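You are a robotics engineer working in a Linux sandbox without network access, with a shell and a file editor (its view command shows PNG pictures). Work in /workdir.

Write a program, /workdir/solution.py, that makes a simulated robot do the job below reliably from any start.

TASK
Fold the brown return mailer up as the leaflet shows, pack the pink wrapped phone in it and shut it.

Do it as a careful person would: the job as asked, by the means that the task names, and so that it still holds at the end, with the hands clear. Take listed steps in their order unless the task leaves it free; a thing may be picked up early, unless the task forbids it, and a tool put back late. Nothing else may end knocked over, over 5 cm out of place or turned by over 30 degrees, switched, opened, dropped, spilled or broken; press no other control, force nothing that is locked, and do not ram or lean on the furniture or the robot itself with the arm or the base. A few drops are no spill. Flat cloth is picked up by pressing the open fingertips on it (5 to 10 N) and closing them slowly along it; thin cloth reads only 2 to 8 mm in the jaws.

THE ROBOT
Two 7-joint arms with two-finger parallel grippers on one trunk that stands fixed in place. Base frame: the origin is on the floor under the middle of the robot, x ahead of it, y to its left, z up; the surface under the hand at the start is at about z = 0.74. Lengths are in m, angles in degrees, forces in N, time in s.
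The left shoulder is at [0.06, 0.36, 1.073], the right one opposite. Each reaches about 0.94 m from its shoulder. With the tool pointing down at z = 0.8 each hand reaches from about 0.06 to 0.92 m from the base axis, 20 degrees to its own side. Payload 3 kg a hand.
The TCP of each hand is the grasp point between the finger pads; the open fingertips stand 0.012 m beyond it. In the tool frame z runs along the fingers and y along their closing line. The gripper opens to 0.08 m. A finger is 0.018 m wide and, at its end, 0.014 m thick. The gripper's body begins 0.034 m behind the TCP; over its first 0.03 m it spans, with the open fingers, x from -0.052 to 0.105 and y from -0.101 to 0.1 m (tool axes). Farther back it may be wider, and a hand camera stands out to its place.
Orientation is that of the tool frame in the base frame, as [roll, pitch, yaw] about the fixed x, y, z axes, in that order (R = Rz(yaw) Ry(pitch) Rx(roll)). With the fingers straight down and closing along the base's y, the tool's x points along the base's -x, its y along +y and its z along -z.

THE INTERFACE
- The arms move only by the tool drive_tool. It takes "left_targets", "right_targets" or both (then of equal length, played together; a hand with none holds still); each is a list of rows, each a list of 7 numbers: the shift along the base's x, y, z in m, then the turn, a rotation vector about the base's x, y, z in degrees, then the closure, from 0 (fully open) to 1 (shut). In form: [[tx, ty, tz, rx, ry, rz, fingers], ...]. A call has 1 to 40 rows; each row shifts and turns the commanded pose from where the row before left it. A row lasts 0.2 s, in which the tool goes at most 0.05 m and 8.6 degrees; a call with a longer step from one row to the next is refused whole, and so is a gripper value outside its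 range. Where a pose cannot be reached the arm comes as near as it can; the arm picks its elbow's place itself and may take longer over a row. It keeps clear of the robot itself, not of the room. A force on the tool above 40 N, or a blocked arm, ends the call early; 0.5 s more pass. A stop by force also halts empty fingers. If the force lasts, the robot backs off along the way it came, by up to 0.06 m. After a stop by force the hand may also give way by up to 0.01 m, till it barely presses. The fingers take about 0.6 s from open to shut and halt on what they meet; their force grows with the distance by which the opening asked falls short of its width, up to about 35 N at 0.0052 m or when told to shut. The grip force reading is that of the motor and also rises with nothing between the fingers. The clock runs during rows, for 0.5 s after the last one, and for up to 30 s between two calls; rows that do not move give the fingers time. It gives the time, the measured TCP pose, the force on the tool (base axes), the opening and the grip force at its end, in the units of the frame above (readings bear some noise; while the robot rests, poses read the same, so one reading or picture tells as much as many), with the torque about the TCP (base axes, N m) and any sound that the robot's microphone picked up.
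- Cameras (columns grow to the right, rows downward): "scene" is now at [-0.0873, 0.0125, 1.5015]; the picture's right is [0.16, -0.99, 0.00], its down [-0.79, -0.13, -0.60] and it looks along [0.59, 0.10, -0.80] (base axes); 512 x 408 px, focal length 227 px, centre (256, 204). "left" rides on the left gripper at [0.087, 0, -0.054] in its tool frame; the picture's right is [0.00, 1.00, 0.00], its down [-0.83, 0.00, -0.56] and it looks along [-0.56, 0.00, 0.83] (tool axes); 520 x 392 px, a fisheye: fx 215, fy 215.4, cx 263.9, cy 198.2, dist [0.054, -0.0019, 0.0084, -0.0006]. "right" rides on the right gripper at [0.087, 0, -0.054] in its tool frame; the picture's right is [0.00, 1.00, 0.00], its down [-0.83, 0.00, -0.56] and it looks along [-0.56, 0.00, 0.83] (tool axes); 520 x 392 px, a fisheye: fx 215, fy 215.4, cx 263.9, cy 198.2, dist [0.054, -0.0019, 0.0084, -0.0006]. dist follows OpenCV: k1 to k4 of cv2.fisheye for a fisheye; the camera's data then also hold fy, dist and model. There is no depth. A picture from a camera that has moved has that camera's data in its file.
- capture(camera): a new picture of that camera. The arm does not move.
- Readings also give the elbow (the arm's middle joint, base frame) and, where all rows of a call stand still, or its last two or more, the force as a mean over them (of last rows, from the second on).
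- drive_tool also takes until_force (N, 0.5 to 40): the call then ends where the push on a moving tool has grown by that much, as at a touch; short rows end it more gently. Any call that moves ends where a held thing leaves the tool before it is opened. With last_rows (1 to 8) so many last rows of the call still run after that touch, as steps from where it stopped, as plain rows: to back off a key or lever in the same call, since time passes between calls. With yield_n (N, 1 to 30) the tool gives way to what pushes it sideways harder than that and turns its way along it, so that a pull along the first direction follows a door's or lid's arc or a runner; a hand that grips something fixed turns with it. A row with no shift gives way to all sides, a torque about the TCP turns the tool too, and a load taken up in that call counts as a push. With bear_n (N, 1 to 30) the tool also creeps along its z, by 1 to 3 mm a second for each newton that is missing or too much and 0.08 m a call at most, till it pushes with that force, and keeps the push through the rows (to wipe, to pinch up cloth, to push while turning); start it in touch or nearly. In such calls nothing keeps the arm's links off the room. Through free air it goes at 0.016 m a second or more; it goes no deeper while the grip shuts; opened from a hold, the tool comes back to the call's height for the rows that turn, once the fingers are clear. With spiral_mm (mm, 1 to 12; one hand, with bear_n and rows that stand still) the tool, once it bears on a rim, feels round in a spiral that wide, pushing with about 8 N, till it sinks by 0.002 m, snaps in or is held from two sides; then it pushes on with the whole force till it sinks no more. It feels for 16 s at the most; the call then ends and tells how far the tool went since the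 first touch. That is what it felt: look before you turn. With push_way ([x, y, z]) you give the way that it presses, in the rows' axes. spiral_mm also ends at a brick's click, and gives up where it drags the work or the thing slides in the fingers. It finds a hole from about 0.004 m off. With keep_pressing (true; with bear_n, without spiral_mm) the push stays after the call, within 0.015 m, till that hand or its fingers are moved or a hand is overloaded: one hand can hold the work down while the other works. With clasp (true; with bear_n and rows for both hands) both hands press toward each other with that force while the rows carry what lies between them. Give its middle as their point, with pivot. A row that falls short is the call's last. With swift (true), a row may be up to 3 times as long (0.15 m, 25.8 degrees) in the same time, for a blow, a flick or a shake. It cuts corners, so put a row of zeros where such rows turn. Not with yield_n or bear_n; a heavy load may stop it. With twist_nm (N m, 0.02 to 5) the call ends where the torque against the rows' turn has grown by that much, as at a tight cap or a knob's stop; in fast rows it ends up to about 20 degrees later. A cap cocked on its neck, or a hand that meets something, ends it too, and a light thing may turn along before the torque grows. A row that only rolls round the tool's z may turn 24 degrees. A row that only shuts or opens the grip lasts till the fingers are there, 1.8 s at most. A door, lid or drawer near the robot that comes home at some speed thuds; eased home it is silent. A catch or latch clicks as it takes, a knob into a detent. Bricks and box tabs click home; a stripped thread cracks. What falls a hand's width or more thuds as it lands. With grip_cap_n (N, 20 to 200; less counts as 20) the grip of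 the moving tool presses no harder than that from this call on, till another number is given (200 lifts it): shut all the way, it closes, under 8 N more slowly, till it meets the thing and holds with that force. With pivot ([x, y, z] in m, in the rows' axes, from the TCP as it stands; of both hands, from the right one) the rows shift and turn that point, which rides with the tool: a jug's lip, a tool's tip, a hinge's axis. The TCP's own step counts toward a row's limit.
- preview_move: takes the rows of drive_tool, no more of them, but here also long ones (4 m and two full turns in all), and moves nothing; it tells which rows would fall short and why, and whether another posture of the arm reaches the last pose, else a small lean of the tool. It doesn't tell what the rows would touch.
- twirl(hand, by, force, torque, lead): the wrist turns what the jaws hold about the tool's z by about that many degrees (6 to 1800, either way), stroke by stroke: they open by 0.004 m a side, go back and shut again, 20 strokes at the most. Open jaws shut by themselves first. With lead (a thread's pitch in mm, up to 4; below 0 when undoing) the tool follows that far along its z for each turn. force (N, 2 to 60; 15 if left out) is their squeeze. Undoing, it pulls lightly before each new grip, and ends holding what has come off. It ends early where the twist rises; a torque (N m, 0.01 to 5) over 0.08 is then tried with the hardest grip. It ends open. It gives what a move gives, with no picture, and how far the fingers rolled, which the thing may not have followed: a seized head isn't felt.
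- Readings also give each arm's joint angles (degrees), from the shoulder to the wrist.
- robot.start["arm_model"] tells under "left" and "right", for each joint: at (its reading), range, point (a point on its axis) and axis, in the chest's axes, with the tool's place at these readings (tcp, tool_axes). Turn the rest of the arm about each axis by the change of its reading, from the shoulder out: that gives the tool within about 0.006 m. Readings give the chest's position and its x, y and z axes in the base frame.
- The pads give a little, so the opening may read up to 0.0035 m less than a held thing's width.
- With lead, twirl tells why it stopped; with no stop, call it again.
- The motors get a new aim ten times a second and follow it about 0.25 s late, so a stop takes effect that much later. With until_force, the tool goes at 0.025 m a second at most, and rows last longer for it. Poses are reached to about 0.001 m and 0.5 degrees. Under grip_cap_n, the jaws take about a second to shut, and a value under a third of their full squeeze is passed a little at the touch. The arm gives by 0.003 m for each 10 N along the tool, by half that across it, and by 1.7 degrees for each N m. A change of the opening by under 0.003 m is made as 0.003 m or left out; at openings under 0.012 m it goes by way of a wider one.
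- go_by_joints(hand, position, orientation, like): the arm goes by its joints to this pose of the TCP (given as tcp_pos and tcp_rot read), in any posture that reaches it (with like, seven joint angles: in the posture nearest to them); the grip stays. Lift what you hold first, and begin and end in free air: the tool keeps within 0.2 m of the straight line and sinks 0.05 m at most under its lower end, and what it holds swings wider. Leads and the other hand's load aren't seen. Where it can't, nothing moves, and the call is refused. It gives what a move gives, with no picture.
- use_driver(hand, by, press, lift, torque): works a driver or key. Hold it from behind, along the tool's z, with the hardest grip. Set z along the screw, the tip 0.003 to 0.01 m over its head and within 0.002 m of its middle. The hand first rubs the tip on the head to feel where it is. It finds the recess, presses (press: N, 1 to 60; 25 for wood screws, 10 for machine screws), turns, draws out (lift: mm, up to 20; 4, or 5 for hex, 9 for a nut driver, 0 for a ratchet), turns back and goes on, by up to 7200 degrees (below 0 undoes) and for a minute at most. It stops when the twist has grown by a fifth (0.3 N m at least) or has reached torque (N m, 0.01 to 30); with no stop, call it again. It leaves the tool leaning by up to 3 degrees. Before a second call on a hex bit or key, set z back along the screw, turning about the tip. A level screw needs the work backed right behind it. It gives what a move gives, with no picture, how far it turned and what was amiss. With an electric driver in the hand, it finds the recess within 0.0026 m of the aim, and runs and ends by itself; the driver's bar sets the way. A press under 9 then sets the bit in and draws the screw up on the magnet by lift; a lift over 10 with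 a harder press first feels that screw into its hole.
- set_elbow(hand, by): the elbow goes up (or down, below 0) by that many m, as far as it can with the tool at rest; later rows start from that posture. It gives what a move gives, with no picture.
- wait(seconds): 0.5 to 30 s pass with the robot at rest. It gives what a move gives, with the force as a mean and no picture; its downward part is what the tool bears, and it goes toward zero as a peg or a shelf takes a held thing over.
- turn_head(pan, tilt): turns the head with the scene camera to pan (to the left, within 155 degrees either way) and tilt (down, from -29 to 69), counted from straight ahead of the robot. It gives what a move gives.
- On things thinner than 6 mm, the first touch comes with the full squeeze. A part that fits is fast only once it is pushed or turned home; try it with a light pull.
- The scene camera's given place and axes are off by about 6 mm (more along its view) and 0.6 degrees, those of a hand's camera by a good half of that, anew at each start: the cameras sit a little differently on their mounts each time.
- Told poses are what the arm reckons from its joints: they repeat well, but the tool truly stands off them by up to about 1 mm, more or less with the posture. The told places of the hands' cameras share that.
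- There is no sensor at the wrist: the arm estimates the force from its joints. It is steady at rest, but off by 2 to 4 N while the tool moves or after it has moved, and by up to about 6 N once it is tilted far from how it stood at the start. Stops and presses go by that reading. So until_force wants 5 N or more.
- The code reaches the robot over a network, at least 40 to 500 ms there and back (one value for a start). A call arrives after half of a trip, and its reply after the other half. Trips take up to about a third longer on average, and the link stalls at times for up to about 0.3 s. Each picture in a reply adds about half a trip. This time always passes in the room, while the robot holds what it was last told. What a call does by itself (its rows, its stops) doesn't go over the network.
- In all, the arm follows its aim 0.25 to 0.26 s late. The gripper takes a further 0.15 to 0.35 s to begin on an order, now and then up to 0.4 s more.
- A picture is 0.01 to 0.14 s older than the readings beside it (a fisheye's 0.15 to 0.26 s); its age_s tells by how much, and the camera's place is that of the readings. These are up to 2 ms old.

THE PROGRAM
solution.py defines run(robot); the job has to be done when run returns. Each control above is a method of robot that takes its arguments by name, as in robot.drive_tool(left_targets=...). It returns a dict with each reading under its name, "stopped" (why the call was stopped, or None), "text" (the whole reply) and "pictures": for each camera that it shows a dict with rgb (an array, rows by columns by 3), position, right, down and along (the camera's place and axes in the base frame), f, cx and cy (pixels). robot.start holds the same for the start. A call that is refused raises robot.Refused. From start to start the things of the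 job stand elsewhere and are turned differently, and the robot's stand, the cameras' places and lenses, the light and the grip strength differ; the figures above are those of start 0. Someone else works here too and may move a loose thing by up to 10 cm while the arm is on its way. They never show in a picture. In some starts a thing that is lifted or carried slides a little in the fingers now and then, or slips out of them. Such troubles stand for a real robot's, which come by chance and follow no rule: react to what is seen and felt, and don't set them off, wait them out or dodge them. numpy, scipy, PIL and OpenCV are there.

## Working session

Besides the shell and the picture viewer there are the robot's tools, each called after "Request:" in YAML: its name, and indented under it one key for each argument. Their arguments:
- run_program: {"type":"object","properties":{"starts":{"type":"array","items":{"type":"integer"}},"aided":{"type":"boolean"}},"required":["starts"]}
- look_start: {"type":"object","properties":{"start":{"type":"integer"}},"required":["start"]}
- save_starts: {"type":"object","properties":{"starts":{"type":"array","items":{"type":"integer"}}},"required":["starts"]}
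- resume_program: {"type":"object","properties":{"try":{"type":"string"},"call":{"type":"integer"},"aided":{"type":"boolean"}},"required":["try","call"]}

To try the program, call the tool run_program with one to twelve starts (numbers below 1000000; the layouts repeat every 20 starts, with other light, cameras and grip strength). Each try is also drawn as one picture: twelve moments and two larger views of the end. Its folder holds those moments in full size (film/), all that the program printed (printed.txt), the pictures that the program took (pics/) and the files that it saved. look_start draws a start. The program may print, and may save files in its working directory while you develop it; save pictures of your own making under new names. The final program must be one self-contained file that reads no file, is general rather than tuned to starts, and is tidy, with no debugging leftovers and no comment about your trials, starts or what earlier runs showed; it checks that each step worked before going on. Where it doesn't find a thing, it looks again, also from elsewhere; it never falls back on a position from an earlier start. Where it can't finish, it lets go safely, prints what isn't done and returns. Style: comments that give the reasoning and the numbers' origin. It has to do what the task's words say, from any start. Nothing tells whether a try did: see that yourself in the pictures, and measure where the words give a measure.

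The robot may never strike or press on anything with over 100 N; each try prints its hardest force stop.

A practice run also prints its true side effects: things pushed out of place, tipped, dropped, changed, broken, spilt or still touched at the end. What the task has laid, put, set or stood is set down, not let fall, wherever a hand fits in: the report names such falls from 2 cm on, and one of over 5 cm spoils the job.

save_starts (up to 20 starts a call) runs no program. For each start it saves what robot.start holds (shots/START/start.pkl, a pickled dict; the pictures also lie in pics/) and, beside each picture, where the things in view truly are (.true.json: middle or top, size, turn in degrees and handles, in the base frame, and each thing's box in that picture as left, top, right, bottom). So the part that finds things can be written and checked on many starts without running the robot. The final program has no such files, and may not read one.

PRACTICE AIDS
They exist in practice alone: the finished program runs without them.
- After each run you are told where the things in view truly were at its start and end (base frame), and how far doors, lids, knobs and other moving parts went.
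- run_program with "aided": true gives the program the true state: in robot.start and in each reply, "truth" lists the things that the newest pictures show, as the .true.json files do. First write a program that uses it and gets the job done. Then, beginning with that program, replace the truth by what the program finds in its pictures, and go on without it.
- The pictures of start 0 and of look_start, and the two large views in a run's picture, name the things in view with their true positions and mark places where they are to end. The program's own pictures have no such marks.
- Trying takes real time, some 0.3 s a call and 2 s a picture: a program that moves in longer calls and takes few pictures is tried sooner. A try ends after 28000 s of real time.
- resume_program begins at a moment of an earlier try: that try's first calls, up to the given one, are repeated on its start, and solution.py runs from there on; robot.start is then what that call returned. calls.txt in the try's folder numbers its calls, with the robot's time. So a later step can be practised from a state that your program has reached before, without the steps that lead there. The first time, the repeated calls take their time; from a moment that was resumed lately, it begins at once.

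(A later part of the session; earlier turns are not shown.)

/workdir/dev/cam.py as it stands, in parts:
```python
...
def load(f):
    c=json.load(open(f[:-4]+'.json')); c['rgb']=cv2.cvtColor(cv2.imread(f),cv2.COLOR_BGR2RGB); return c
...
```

```bash
cd /workdir; ls; ls dev tmp runs; cat dev/lib1.py; cat dev/e9.py
```

```text
dev
pics
runs
shots
solution.py
start0
tmp
dev:
cam.py
e1.py
e2.py
e3.py
e4.py
e5.py
e6.py
e7.py
e8.py
e9.py
lib0.py
lib1.py

runs:
002_start6
003_start19
004_start19
005_start8
006_start8
007_start8
008_start5
009_start5
010_start5
011_start5
012_start5
013_start5
014_start5
015_start5
016_start5

tmp:
a.png
b.png
geo.py
m.py
mont.png
mont.py
p.sh
import numpy as np, cv2, json, pickle
from scipy.spatial.transform import Rotation as Rot, Slerp
np.set_printoptions(precision=1,suppress=True,linewidth=200)
def rpy2R(r): return Rot.from_euler('xyz', r, degrees=True).as_matrix()
def unit(v):
    v=np.asarray(v,float); return v/np.linalg.norm(v)
def toolR(z, x):
    z=unit(z); x=np.asarray(x,float); x=unit(x-z*(x@z)); return np.column_stack([x,np.cross(z,x),z])
def Rz(a): return Rot.from_euler('z',a,degrees=True).as_matrix()
def Ry(a): return Rot.from_euler('y',a,degrees=True).as_matrix()
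def Rx(a): return Rot.from_euler('x',a,degrees=True).as_matrix()
def sind(a): return np.sin(np.radians(a))
def cosd(a): return np.cos(np.radians(a))
L,Rr='left','right'
SHORT={'left ':'L','right ':'R','front ':'f','back ':'b','outer wall':'out','inner wall':'inn','wall top':'top','lid wing':'wing','tuck flap':'tuck'}
def short(n):
    n=n.replace('brown return mailer ','')
    for k,v in SHORT.items(): n=n.replace(k,v)
    return n
class Bot:
    """all in the box frame, mm"""
    def __init__(s, robot):
        s.r=robot; s.last=robot.start
        s.p={h:np.array(s.last[h+'_tcp_pos'])*1000 for h in (L,Rr)}
        s.R={h:rpy2R(s.last[h+'_tcp_rot']) for h in (L,Rr)}
        s.g={h:float(np.clip(1-s.last[h+'_gripper_width']/0.08,0,1)) for h in (L,Rr)}
        s.o=np.array([0,0,740.3]); s.B=np.eye(3); s.ang={}
    def truth(s): return {t['name']:t for t in s.last.get('truth',[])}
    def setbox(s,c=None,yaw=None):
        if c is None:
            t=s.truth()['brown return mailer']; c=np.array(t['centre'][:2])*1000
            T=s.truth(); yaw=t['yaw']
        s.o=np.array([c[0],c[1],740.3]); s.B=Rz(yaw); s.yaw=yaw
    def cur(s,h): return s.B.T@(s.p[h]-s.o), s.B.T@s.R[h]
    def meas(s,h): return s.B.T@(np.array(s.last[h+'_tcp_pos'])*1000-s.o), s.B.T@rpy2R(s.last[h+'_tcp_rot'])
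    def F(s,h): return s.B.T@np.array(s.last[h+'_ft_force'])
    def rowsto(s,h,wps,v,w):
        rows=[]; p0,R0,g0=s.p[h],s.R[h],s.g[h]
        for wp in wps:
            p=s.o+s.B@np.asarray(wp[0],float) if wp[0] is not None else p0
            R=s.B@wp[1] if len(wp)>1 and wp[1] is not None else R0
            g=wp[2] if len(wp)>2 and wp[2] is not None else g0
            d=p-p0; rv=Rot.from_matrix(R@R0.T).as_rotvec(degrees=True)
            vv=wp[3] if len(wp)>3 else v
            n=max(1,int(np.ceil(max(np.linalg.norm(d)/vv,np.linalg.norm(rv)/w)-1e-6)))
            rows+=[[*map(float,d/n/1000),*map(float,rv/n),float(g)] for _ in range(n)]
            p0,R0,g0=p,R,g
        return rows,(p0,R0,g0)
    def go(s,left=None,right=None,v=45,w=8,still=0,**kw):
        rows={}
        for h,wps in ((L,left),(Rr,right)):
            if wps is not None:
                rows[h],(s.p[h],s.R[h],s.g[h])=s.rowsto(h,wps,v,w)
        n=max(map(len,rows.values()))+still
        for h in rows: rows[h]+=[[0,0,0,0,0,0,s.g[h]]]*(n-len(rows[h]))
        for i in range(0,n,40):
            s.last=s.r.drive_tool(**{h+'_targets':rows[h][i:i+40] for h in rows},**kw)
            extra=[l for l in s.last['text'].split('\n') if not l.startswith(('t:','left_','right_','chest','head','left joints','right joints','stops so far'))]
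            if extra: print('   !!',extra)
            if s.last['stopped'] or any('out of reach' in e for e in extra):
                print('STOPPED',s.last['stopped'])
                for h in rows: s.p[h]=np.array(s.last[h+'_tcp_pos'])*1000; s.R[h]=rpy2R(s.last[h+'_tcp_rot'])
                if not kw.get('until_force'): raise SystemExit
                break
        return s.last
    def mv(s,h,wps,**kw): return s.go(**{h:wps},**kw)
    def rep(s,tag='',hs=(L,Rr)):
        T=s.truth(); a={short(k):int(t['now']) for k,t in T.items() if 'now' in t and abs(t['now'])>0.6}
        m=T.get('brown return mailer')
        bx=(s.B.T@(np.array(m['centre'])*1000-s.o),round(m['yaw']-s.yaw,1),m['tilt']) if m else ''
        print(f"{tag} t={s.last['t']}",*[f"{h[0]}:{s.meas(h)[0]} F{s.F(h)} w{s.last[h+'_gripper_width']*1000:.0f}" for h in hs],a,*bx)
    def cap(s,c):
        r=s.r.capture(camera=c)
        if 'truth' in r: s.last=dict(s.last,truth=r['truth'])
        return r['pictures'][c]

def dn(x,y,z,R=None,g=None): return [([x,y,z+22],R,g,25),([x,y,z+7],None,None,8),([x,y,z],None,None,1.5)]
def at(P,R,loc): return np.asarray(P,float)-R@np.asarray(loc,float)
def angs(b): return {short(k):t['now'] for k,t in b.truth().items() if 'now' in t}
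def run(robot):
    b=Bot(robot); b.setbox()
    RR=toolR([-sind(15),0,-cosd(15)],[1,0,0])
    def RT(t): return toolR([0,sind(t),-cosd(t)],[-1,0,0])
    R=RT(3); sg=-np.sign(R[1,1]); toe=[0,sg*40,12.4]
    X=-62
    b.go(left=[(at([X,-100,110],R,toe),R,0)],right=[([70,0,120],RR,0.1)])
    b.cap('left'); b.setbox()
    p=at([X,-100,1.0],R,toe)
    b.go(left=dn(*p),right=dn(*at([68,0,-5],RR,[9,0,12.4])),still=2)
    b.cap('left'); b.rep('down')
    r=43.3
    def P(a): 
        if a<=90: return [X,-51.4-r*cosd(a)-1.5*sind(a),1+r*sind(a)]
        return [X,-51.4-38*cosd(a)-1.5*sind(a),1.5+38*sind(a)-1.5*cosd(a)]
    def arc(a0,a1): return [(at(P(a),R,toe),) for a in np.linspace(a0,a1,int(abs(a1-a0)/4)+2)[1:]]
    b.go(left=[(at(P(0),R,toe),)],v=1.5,still=1); b.rep('touch')
    for a0,a1 in ((0,8),(8,20),(20,40),(40,90)):
        b.go(left=arc(a0,a1)); b.rep(f'load {a1}')
    if angs(b).get('fwall',0)<45: return
    b.go(left=[(b.cur(L)[0]+[0,-40,-6],)],v=5); b.rep('release',[L])
    b.go(right=[([70,0,40],)]+dn(*at([170,0,-1],RR,[9,0,12.4]))); b.rep('holder')
    def P(a): return [X,-51.4-38*cosd(a)-1.5*sind(a),1.5+38*sind(a)-1.5*cosd(a)]
    def cyc(amax,hold=0):
        W=[(at(P(a),R,toe),) for a in np.linspace(60,amax,int((amax-60)/6)+2)]
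        b.go(left=W,still=2); 
        if hold: robot.wait(seconds=hold); b.go(left=[(None,)])
        b.rep(f'load {amax} {hold}',[L])
        b.go(left=W[::-1]+[(at(P(50),R,toe),)],still=2); b.rep('   release',[L])
    cyc(130); cyc(130); cyc(130); cyc(130); cyc(130,25); cyc(130); cyc(172); cyc(172);
    b.cap('left')
    # reverse: the other finger pulls the wall back
    toeB=[0,-sg*40,12.4]
    def Q(a): return [X,-51.4-36*cosd(a)+1.5*sind(a),1.5+36*sind(a)+1.5*cosd(a)]
    R2=RT(-3)
    b.go(left=[(at(Q(115),R2,toeB),R2)],v=6)
    for amin in (70,45,20,5):
        W=[(at(Q(a),R2,toeB),) for a in np.linspace(115,amin,int((115-amin)/6)+2)]
        b.go(left=W,still=2); b.rep(f'reverse {amin}',[L])
        b.go(left=W[::-1],still=2); b.rep('   release',[L])
```

```bash
cd /workdir; cat dev/cam.py; cat tmp/m.py; cat tmp/p.sh; cat tmp/geo.py; ls shots/5 shots/5/pics; python3 -c "
import json;d=json.load(open('shots/5/pics/000_scene.true.json'));print(json.dumps(d)[:6000])"
```

```text
import numpy as np, cv2, json
def load(f):
    c=json.load(open(f[:-4]+'.json')); c['rgb']=cv2.cvtColor(cv2.imread(f),cv2.COLOR_BGR2RGB); return c
def project(c,P):
    P=np.asarray(P,float); d=P-np.asarray(c['position'])
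    x=d@np.asarray(c['right']); y=d@np.asarray(c['down']); z=d@np.asarray(c['along'])
    if c.get('model')=='fisheye':
        r=np.hypot(x,y); th=np.arctan2(r,z); k=c['dist']; t2=th*th
        td=th*(1+t2*(k[0]+t2*(k[1]+t2*(k[2]+t2*k[3])))); s=td/np.maximum(r,1e-9)
        return np.stack([c['f']*x*s+c['cx'],c['fy']*y*s+c['cy']],-1)
    return np.stack([c['f']*x/z+c['cx'],c['f']*y/z+c['cy']],-1)
def ortho(c,o,yaw,xr,yr,res,z):
    a=np.radians(yaw); ex=np.array([np.cos(a),np.sin(a),0]); ey=np.array([-np.sin(a),np.cos(a),0])
    X,Y=np.meshgrid(np.arange(xr[0],xr[1],res),np.arange(yr[1],yr[0],-res))
    P=np.array([o[0],o[1],z])+X[...,None]*ex+Y[...,None]*ey
    uv=project(c,P).astype(np.float32)
    return cv2.remap(c['rgb'],uv[...,0],uv[...,1],cv2.INTER_CUBIC)
import sys, cv2, numpy as np
# usage: m.py out cols scale rot files...
out,cols,sc,rot=sys.argv[1],int(sys.argv[2]),float(sys.argv[3]),int(sys.argv[4])
ims=[]
for f in sys.argv[5:]:
    im=cv2.imread(f)
    if rot: im=cv2.rotate(im,cv2.ROTATE_180)
    im=cv2.resize(im,None,fx=sc,fy=sc,interpolation=cv2.INTER_CUBIC if sc>1 else cv2.INTER_AREA)
    cv2.putText(im,f.split('/')[-1][:-4],(3,14),0,0.5,(0,255,255),1)
    ims.append(im)
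H=max(i.shape[0] for i in ims); W=max(i.shape[1] for i in ims)
ims=[cv2.copyMakeBorder(i,0,H-i.shape[0],0,W-i.shape[1],0) for i in ims]
while len(ims)%cols: ims.append(np.zeros_like(ims[0]))
cv2.imwrite(out,np.vstack([np.hstack(ims[r:r+cols]) for r in range(0,len(ims),cols)]))
#!/bin/bash
d=$(ls -d /workdir/runs/* | tail -1); echo $d; cat $d/printed.txt | tail -${1:-60} | cut -c1-${2:-260}
import numpy as np, json, collections
D=collections.defaultdict(lambda: collections.defaultdict(list))
for i in range(20):
    T={}
    for c in ['scene','left','right']:
        for t in json.load(open(f'shots/{i}/pics/000_{c}.true.json'))['things']: T[t['name']]=t
    m=T['brown return mailer']; ins=T['brown return mailer inside']
    a=np.radians(m['yaw']); R=np.array([[np.cos(a),-np.sin(a),0],[np.sin(a),np.cos(a),0],[0,0,1]])
    c=np.array(m['centre']); c[2]=0.74
    for k,t in T.items():
        if 'mailer' not in k: continue
        for key in ['centre','pivot','top']:
            if key in t: D[k][key].append(R.T@(np.array(t[key])-c))
        if 'handles' in t: D[k]['handle'].append(R.T@(np.array(t['handles'][0])-c))
        if 'axis' in t: D[k]['axis'].append(R.T@np.array(t['axis'])/1000)
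        if 'shut_open' in t: D[k]['so'].append(np.array(t['shut_open'])/1000)
for k in sorted(D):
    print(k)
    for key,v in D[k].items():
        v=np.array(v)*1000
        print('   ',key,len(v),np.round(v.mean(0),1),np.round(v.std(0),1))
shots/5:
pics
start.pkl

shots/5/pics:
000_left.json
000_left.png
000_left.true.json
000_right.json
000_right.png
000_right.true.json
000_scene.json
000_scene.png
000_scene.true.json
{"time_s": 0.0, "things": [{"name": "brown return mailer", "centre": [0.392, 0.106, 0.741], "size": [0.186, 0.103, 0.003], "yaw": -113.0, "tilt": 0, "foot_top_z": [0.74, 0.743], "box": [183, 180, 243, 218]}, {"name": "pink wrapped phone", "centre": [0.368, -0.133, 0.751], "size": [0.126, 0.056, 0.022], "yaw": 164.0, "tilt": 0, "foot_top_z": [0.74, 0.762], "box": [272, 181, 292, 215]}, {"name": "brown return mailer inside", "top": [0.396, 0.104, 0.743], "size": [0.142, 0.076], "yaw": -113.0}, {"name": "brown return mailer left inner wall", "centre": [0.456, 0.26, 0.741], "handles": [[0.462, 0.273, 0.741]], "moves": "turns", "axis": [0.92, -0.39, 0.0], "pivot": [0.448, 0.24, 0.741], "now": 0.0, "shut_open": [90.0, 0.0], "box": [160, 175, 182, 199]}, {"name": "brown return mailer left wall top", "centre": [0.447, 0.237, 0.741], "moves": "turns", "axis": [0.92, -0.39, 0.0], "pivot": [0.445, 0.234, 0.741], "now": 0.0, "shut_open": [90.0, 0.0], "box": [170, 178, 184, 199]}, {"name": "brown return mailer left outer wall", "centre": [0.437, 0.213, 0.741], "moves": "turns", "axis": [0.92, -0.39, 0.0], "pivot": [0.428, 0.192, 0.741], "now": -0.0, "shut_open": [90.0, 0.0], "box": [171, 177, 195, 204]}, {"name": "brown return mailer left front ear", "centre": [0.368, 0.237, 0.741], "handles": [[0.378, 0.252, 0.741]], "moves": "turns", "axis": [0.92, -0.39, 0.0], "pivot":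 [0.358, 0.218, 0.741], "now": -0.0, "shut_open": [90.0, 0.0], "box": [168, 201, 183, 214]}, {"name": "brown return mailer left back ear", "centre": [0.502, 0.181, 0.741], "handles": [[0.505, 0.199, 0.741]], "moves": "turns", "axis": [0.92, -0.39, 0.0], "pivot": [0.496, 0.16, 0.741], "now": 0.0, "shut_open": [90.0, 0.0], "box": [186, 171, 201, 180]}, {"name": "brown return mailer left lid wing", "centre": [0.566, 0.139, 0.741], "handles": [[0.581, 0.146, 0.741]], "moves": "turns", "axis": [0.92, -0.39, 0.0], "pivot": [0.557, 0.126, 0.741], "now": 0.0, "shut_open": [90.0, 0.0], "box": [199, 154, 212, 171]}, {"name": "brown return mailer front wall", "centre": [0.324, 0.135, 0.741], "moves": "turns", "axis": [0.39, 0.92, 0.0], "pivot": [0.344, 0.126, 0.741], "now": 0.0, "shut_open": [90.0, 0.0], "box": [178, 204, 232, 229]}, {"name": "brown return mailer back wall", "centre": [0.46, 0.077, 0.741], "moves": "turns", "axis": [-0.39, -0.92, 0.0], "pivot": [0.439, 0.086, 0.741], "now": -0.0, "shut_open": [90.0, 0.0], "box": [196, 171, 247, 193]}, {"name": "brown return mailer right lid wing", "centre": [0.491, -0.041, 0.741], "handles": [[0.496, -0.057, 0.741]], "moves": "turns", "axis": [-0.92, 0.39, 0.0], "pivot": [0.494, -0.026, 0.741], "now": 0.0, "shut_open": [90.0, 0.0], "box": [245, 164, 260, 183]}, {"name": "red front shell", "centre": [0.514, -0.368, 0.751], "size": [0.05, 0.112, 0.012], "yaw": -90.0, "tilt": 0, "foot_top_z": [0.745, 0.756], "box": [327, 149, 347, 174]}, {"name": "brown return mailer lid", "centre": [0.527, 0.049, 0.741], "moves": "turns", "axis": [-0.39, -0.92, 0.0], "pivot": [0.481, 0.069, 0.741], "now": -0.0, "shut_open": [90.0, 0.0], "box": [203, 153, 253, 183]}, {"name": "brown return mailer right back ear", "centre": [0.416, -0.025, 0.741], "handles":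 [[0.405, -0.04, 0.741]], "moves": "turns", "axis": [-0.92, 0.39, 0.0], "pivot": [0.426, -0.006, 0.741], "now": 0.0, "shut_open": [90.0, 0.0], "box": [243, 184, 257, 196]}, {"name": "white keypad", "centre": [0.374, -0.368, 0.756], "size": [0.035, 0.046, 0.005], "yaw": -90.0, "tilt": 0, "foot_top_z": [0.753, 0.758], "box": [341, 185, 354, 197]}]}
```

View /workdir/start0/pics/000_scene.png

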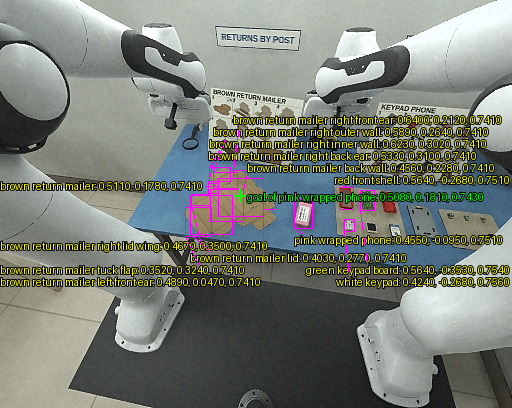

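```bash
cd /workdir; ls runs/016_start5 runs/016_start5/pics runs/016_start5/film; cat runs/016_start5/printed.txt | cut -c1-260; cat runs/016_start5/calls.txt | cut -c1-200
```

```text
runs/016_start5:
calls.txt
film
film.png
pics
printed.txt
solution.py

runs/016_start5/film:
00_0s.png
01_0s.png
02_7s.png
03_7s.png
04_7s.png
05_7s.png
06_13s.png
07_13s.png
08_13s.png
09_13s.png
10_16s.png
11_16s.png

runs/016_start5/pics:
000_left.json
000_left.png
000_right.json
000_right.png
000_scene.json
000_scene.png
002_left.json
002_left.png
005_left.json
005_left.png
down t=7.0 l:[-62.4 -61.3  14.9] F[ 1.4  1.9 -2.3] w80 r:[62.6  0.1 16.7] F[ 3.7  1.9 16.9] w72 {} [0.  0.  0.7] 0.0 0
touch t=8.7 l:[-62.9 -56.6  15.3] F[ 0.6 -0.1 -1.8] w80 r:[62.6  0.1 16.7] F[ 3.4  1.9 16.6] w72 {} [0.  0.  0.7] 0.0 0
load 8 t=9.9 l:[-62.9 -54.8  21.2] F[ 1.2  0.6 -0.8] w80 r:[62.5  0.1 16.8] F[ 3.5  2.  16.7] w72 {'fwall': 1} [0.  0.  0.7] 0.0 0
load 20 t=11.3 l:[-62.9 -53.7  29.4] F[ 1.6  0.3 -2.2] w80 r:[62.5  0.2 16.8] F[ 3.   2.1 16.4] w72 {'fwall': 1} [0.  0.  0.7] 0.0 0
load 40 t=13.2 l:[-62.4 -46.2  43. ] F[ 0.9 -0.3  0.1] w80 r:[62.5  0.2 16.8] F[ 3.1  2.2 16.2] w72 {'fwall': 1} [0.  0.  0.7] 0.0 0
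load 90 t=16.4 l:[-63.  -13.8  58.2] F[ 1.1 -1.  -1.5] w80 r:[62.4  0.2 16.8] F[ 3.7  1.9 17.2] w72 {'fwall': 1} [0.  0.  0.7] 0.0 0
1 3.6 s drive_tool
2 3.7 s capture
3 7.0 s drive_tool
4 7.1 s capture
5 8.7 s drive_tool
6 9.9 s drive_tool
7 11.3 s drive_tool
8 13.2 s drive_tool
9 16.4 s drive_tool
```

View /workdir/runs/016_start5/film.png

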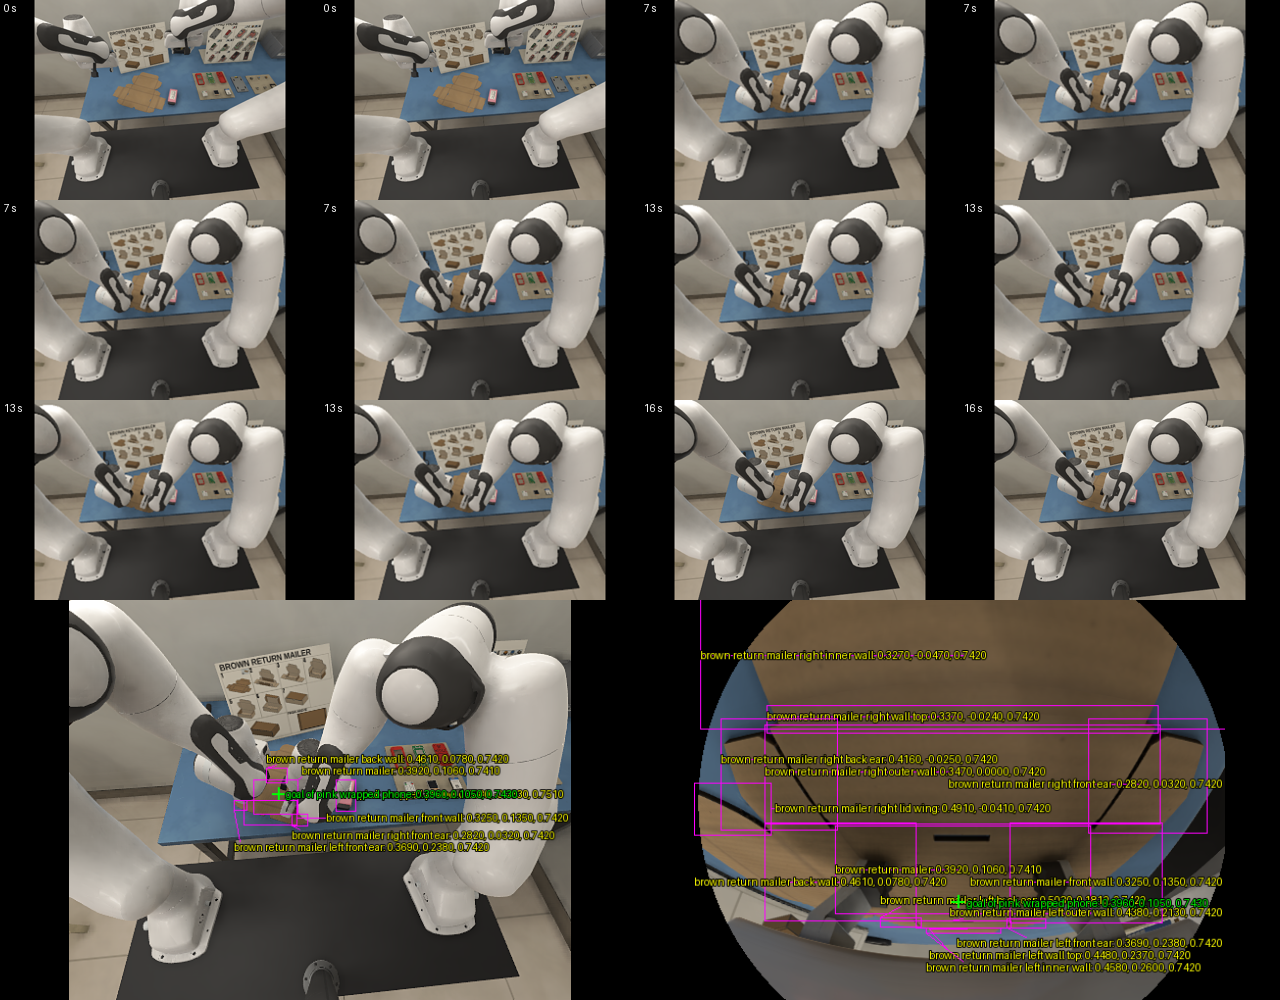

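View /workdir/runs/016_start5/pics/005_left.png

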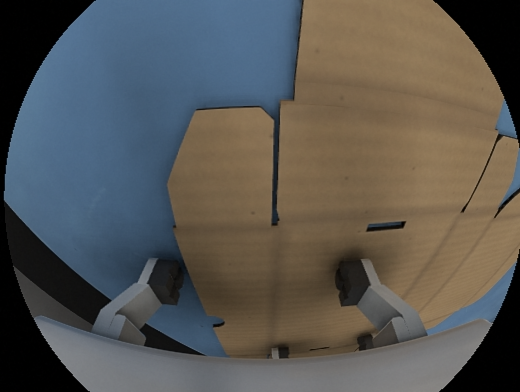

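```bash
cd /workdir; sed -e 's/r=43.3/r=41.0/' -e 's/at(\[68,0,-5\]/at([68,0,-7]/' dev/e9.py > dev/e10.py; cat dev/lib1.py dev/e10.py > solution.py
```

```text
(no output)
```

Request:
run_program:
  starts: [5]
  aided: true

```text
start 5: the program ran to its end; ended at 17 s after 9 calls; force stops 0; side effects: return box is still touched; picture: runs/017_start5/film.png
truly, at the start (base frame, m): brown return mailer middle [0.392, 0.106, 0.741], turned -113.0 degrees; pink wrapped phone middle [0.368, -0.133, 0.751], turned 164.0 degrees; brown return mailer inside top [0.396, 0.104, 0.743], turned -113.0 degrees; brown return mailer left inner wall middle [0.456, 0.26, 0.741], turned to 0.0 degrees (shut 90.0, open 0.0); brown return mailer left wall top middle [0.447, 0.237, 0.741], turned to 0.0 degrees (shut 90.0, open 0.0); brown return mailer left outer wall middle [0.437, 0.213, 0.741], turned to -0.0 degrees (shut 90.0, open 0.0); brown return mailer left front ear middle [0.368, 0.237, 0.741], turned to -0.0 degrees (shut 90.0, open 0.0); brown return mailer left back ear middle [0.502, 0.181, 0.741], turned to 0.0 degrees (shut 90.0, open 0.0); brown return mailer left lid wing middle [0.566, 0.139, 0.741], turned to 0.0 degrees (shut 90.0, open 0.0); brown return mailer front wall middle [0.324, 0.135, 0.741], turned to 0.0 degrees (shut 90.0, open 0.0); brown return mailer back wall middle [0.46, 0.077, 0.741], turned to -0.0 degrees (shut 90.0, open 0.0); brown return mailer right lid wing middle [0.491, -0.041, 0.741], turned to 0.0 degrees (shut 90.0, open 0.0); red front shell middle [0.514, -0.368, 0.751], turned -90.0 degrees; brown return mailer lid middle [0.527, 0.049, 0.741], turned to -0.0 degrees (shut 90.0, open 0.0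); brown return mailer right back ear middle [0.416, -0.025, 0.741], turned to 0.0 degrees (shut 90.0, open 0.0); white keypad middle [0.374, -0.368, 0.756], turned -90.0 degrees
truly, at the end (base frame, m): brown return mailer middle [0.394, 0.106, 0.741], turned -113.0 degrees; pink wrapped phone middle [0.368, -0.133, 0.751], turned 164.0 degrees; brown return mailer inside top [0.397, 0.105, 0.743], turned -113.0 degrees; brown return mailer right outer wall middle [0.348, 0.0, 0.742], turned to 0.0 degrees (shut 90.0, open 0.0); brown return mailer left outer wall middle [0.439, 0.213, 0.742], turned to 0.0 degrees (shut 90.0, open 0.0); brown return mailer right wall top middle [0.338, -0.024, 0.742], turned to -0.0 degrees (shut 90.0, open 0.0); brown return mailer right front ear middle [0.283, 0.032, 0.742], turned to 0.0 degrees (shut 90.0, open 0.0); brown return mailer right back ear middle [0.416, -0.025, 0.742], turned to 0.0 degrees (shut 90.0, open 0.0); brown return mailer left front ear middle [0.371, 0.238, 0.742], turned to 0.0 degrees (shut 90.0, open 0.0); brown return mailer front wall middle [0.326, 0.135, 0.742], turned to 0.7 degrees (shut 90.0, open 0.0); brown return mailer left wall top middle [0.449, 0.237, 0.742], turned to -0.0 degrees (shut 90.0, open 0.0); brown return mailer back wall middle [0.462, 0.077, 0.742], turned to 0.0 degrees (shut 90.0, open 0.0); brown return mailer right inner wall middle [0.328, -0.047, 0.742], turned to -0.0 degrees (shut 90.0, open 0.0); brown return mailer left back ear middle [0.504, 0.181, 0.742], turned to 0.0 degrees (shut 90.0, open 0.0); brown return mailer left inner wall middle [0.459, 0.26, 0.742], turned to -0.0 degrees (shut 90.0, open 0.0); brown return mailer right lid wing middle [0.491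, -0.042, 0.742], turned to -0.0 degrees (shut 90.0, open 0.0)
truly, parts that move: brown return mailer left inner wall turns from 90 (shut) to 0 (open) degrees: 0 at the start, 0 to 0 on the way, -0 at the end; brown return mailer left wall top turns from 90 (shut) to 0 (open) degrees: 0 at the start, 0 to 0 on the way, -0 at the end; brown return mailer left outer wall turns from 90 (shut) to 0 (open) degrees: -0 at the start, -0 to -0 on the way, 0 at the end; brown return mailer left front ear turns from 90 (shut) to 0 (open) degrees: -0 at the start, -0 to -0 on the way, 0 at the end; brown return mailer left back ear turns from 90 (shut) to 0 (open) degrees: 0 at the start, 0 to 0 on the way, 0 at the end; brown return mailer left lid wing turns from 90 (shut) to 0 (open) degrees: 0 at the start, 0 to 0 on the way, 0 at the end; brown return mailer front wall turns from 90 (shut) to 0 (open) degrees: 0 at the start, 0 to 0.7 on the way, 0.7 at the end; brown return mailer back wall turns from 90 (shut) to 0 (open) degrees: -0 at the start, -0 to -0 on the way, 0 at the end
down t=7.0 l:[-62.4 -60.6  15.3] F[ 0.3  3.3 -1.7] w80 r:[62.8 -0.2 16.6] F[ 6.2 -1.6 23.1] w72 {} [0.  0.  0.7] 0.0 0
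touch t=9.1 l:[-63.4 -55.2  14.6] F[-1.1 -3.8 -0.1] w80 r:[62.   0.4 16.6] F[ 5.1 -1.1 22.1] w72 {} [-0.4  0.9  0.7] 0.0 0
load 8 t=10.3 l:[-63.1 -53.   20.6] F[ 1.7  1.4 -2.2] w80 r:[61.9  0.6 16.6] F[ 4.8 -0.6 22.4] w72 {'fwall': 0} [-0.8  1.8  0.7] 0.0 0
load 20 t=11.8 l:[-63.2 -50.6  28.8] F[ 1.5  0.5 -1.7] w80 r:[61.8  0.6 16.6] F[ 5.3 -0.1 22.6] w72 {'fwall': 0} [-0.8  1.8  0.7] 0.0 0
load 40 t=13.6 l:[-62.5 -43.7  41.4] F[ 1.4  0.7 -0.9] w80 r:[61.7  0.7 16.6] F[ 4.4 -0.2 21.8] w72 {'fwall': 0} [-0.8  1.8  0.7] 0.0 0
load 90 t=16.8 l:[-63.  -13.1  56.1] F[ 1.2 -1.6 -0.5] w80 r:[61.7  0.6 16.6] F[ 4.9 -0.2 22.6] w72 {'fwall': 0} [-0.8  1.8  0.7] 0.0 0
```

```bash
cd /workdir; tmp/p.sh 60 200
```

```text
/workdir/runs/017_start5
down t=7.0 l:[-62.4 -60.6  15.3] F[ 0.3  3.3 -1.7] w80 r:[62.8 -0.2 16.6] F[ 6.2 -1.6 23.1] w72 {} [0.  0.  0.7] 0.0 0
touch t=9.1 l:[-63.4 -55.2  14.6] F[-1.1 -3.8 -0.1] w80 r:[62.   0.4 16.6] F[ 5.1 -1.1 22.1] w72 {} [-0.4  0.9  0.7] 0.0 0
load 8 t=10.3 l:[-63.1 -53.   20.6] F[ 1.7  1.4 -2.2] w80 r:[61.9  0.6 16.6] F[ 4.8 -0.6 22.4] w72 {'fwall': 0} [-0.8  1.8  0.7] 0.0 0
load 20 t=11.8 l:[-63.2 -50.6  28.8] F[ 1.5  0.5 -1.7] w80 r:[61.8  0.6 16.6] F[ 5.3 -0.1 22.6] w72 {'fwall': 0} [-0.8  1.8  0.7] 0.0 0
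load 40 t=13.6 l:[-62.5 -43.7  41.4] F[ 1.4  0.7 -0.9] w80 r:[61.7  0.7 16.6] F[ 4.4 -0.2 21.8] w72 {'fwall': 0} [-0.8  1.8  0.7] 0.0 0
load 90 t=16.8 l:[-63.  -13.1  56.1] F[ 1.2 -1.6 -0.5] w80 r:[61.7  0.6 16.6] F[ 4.9 -0.2 22.6] w72 {'fwall': 0} [-0.8  1.8  0.7] 0.0 0
```

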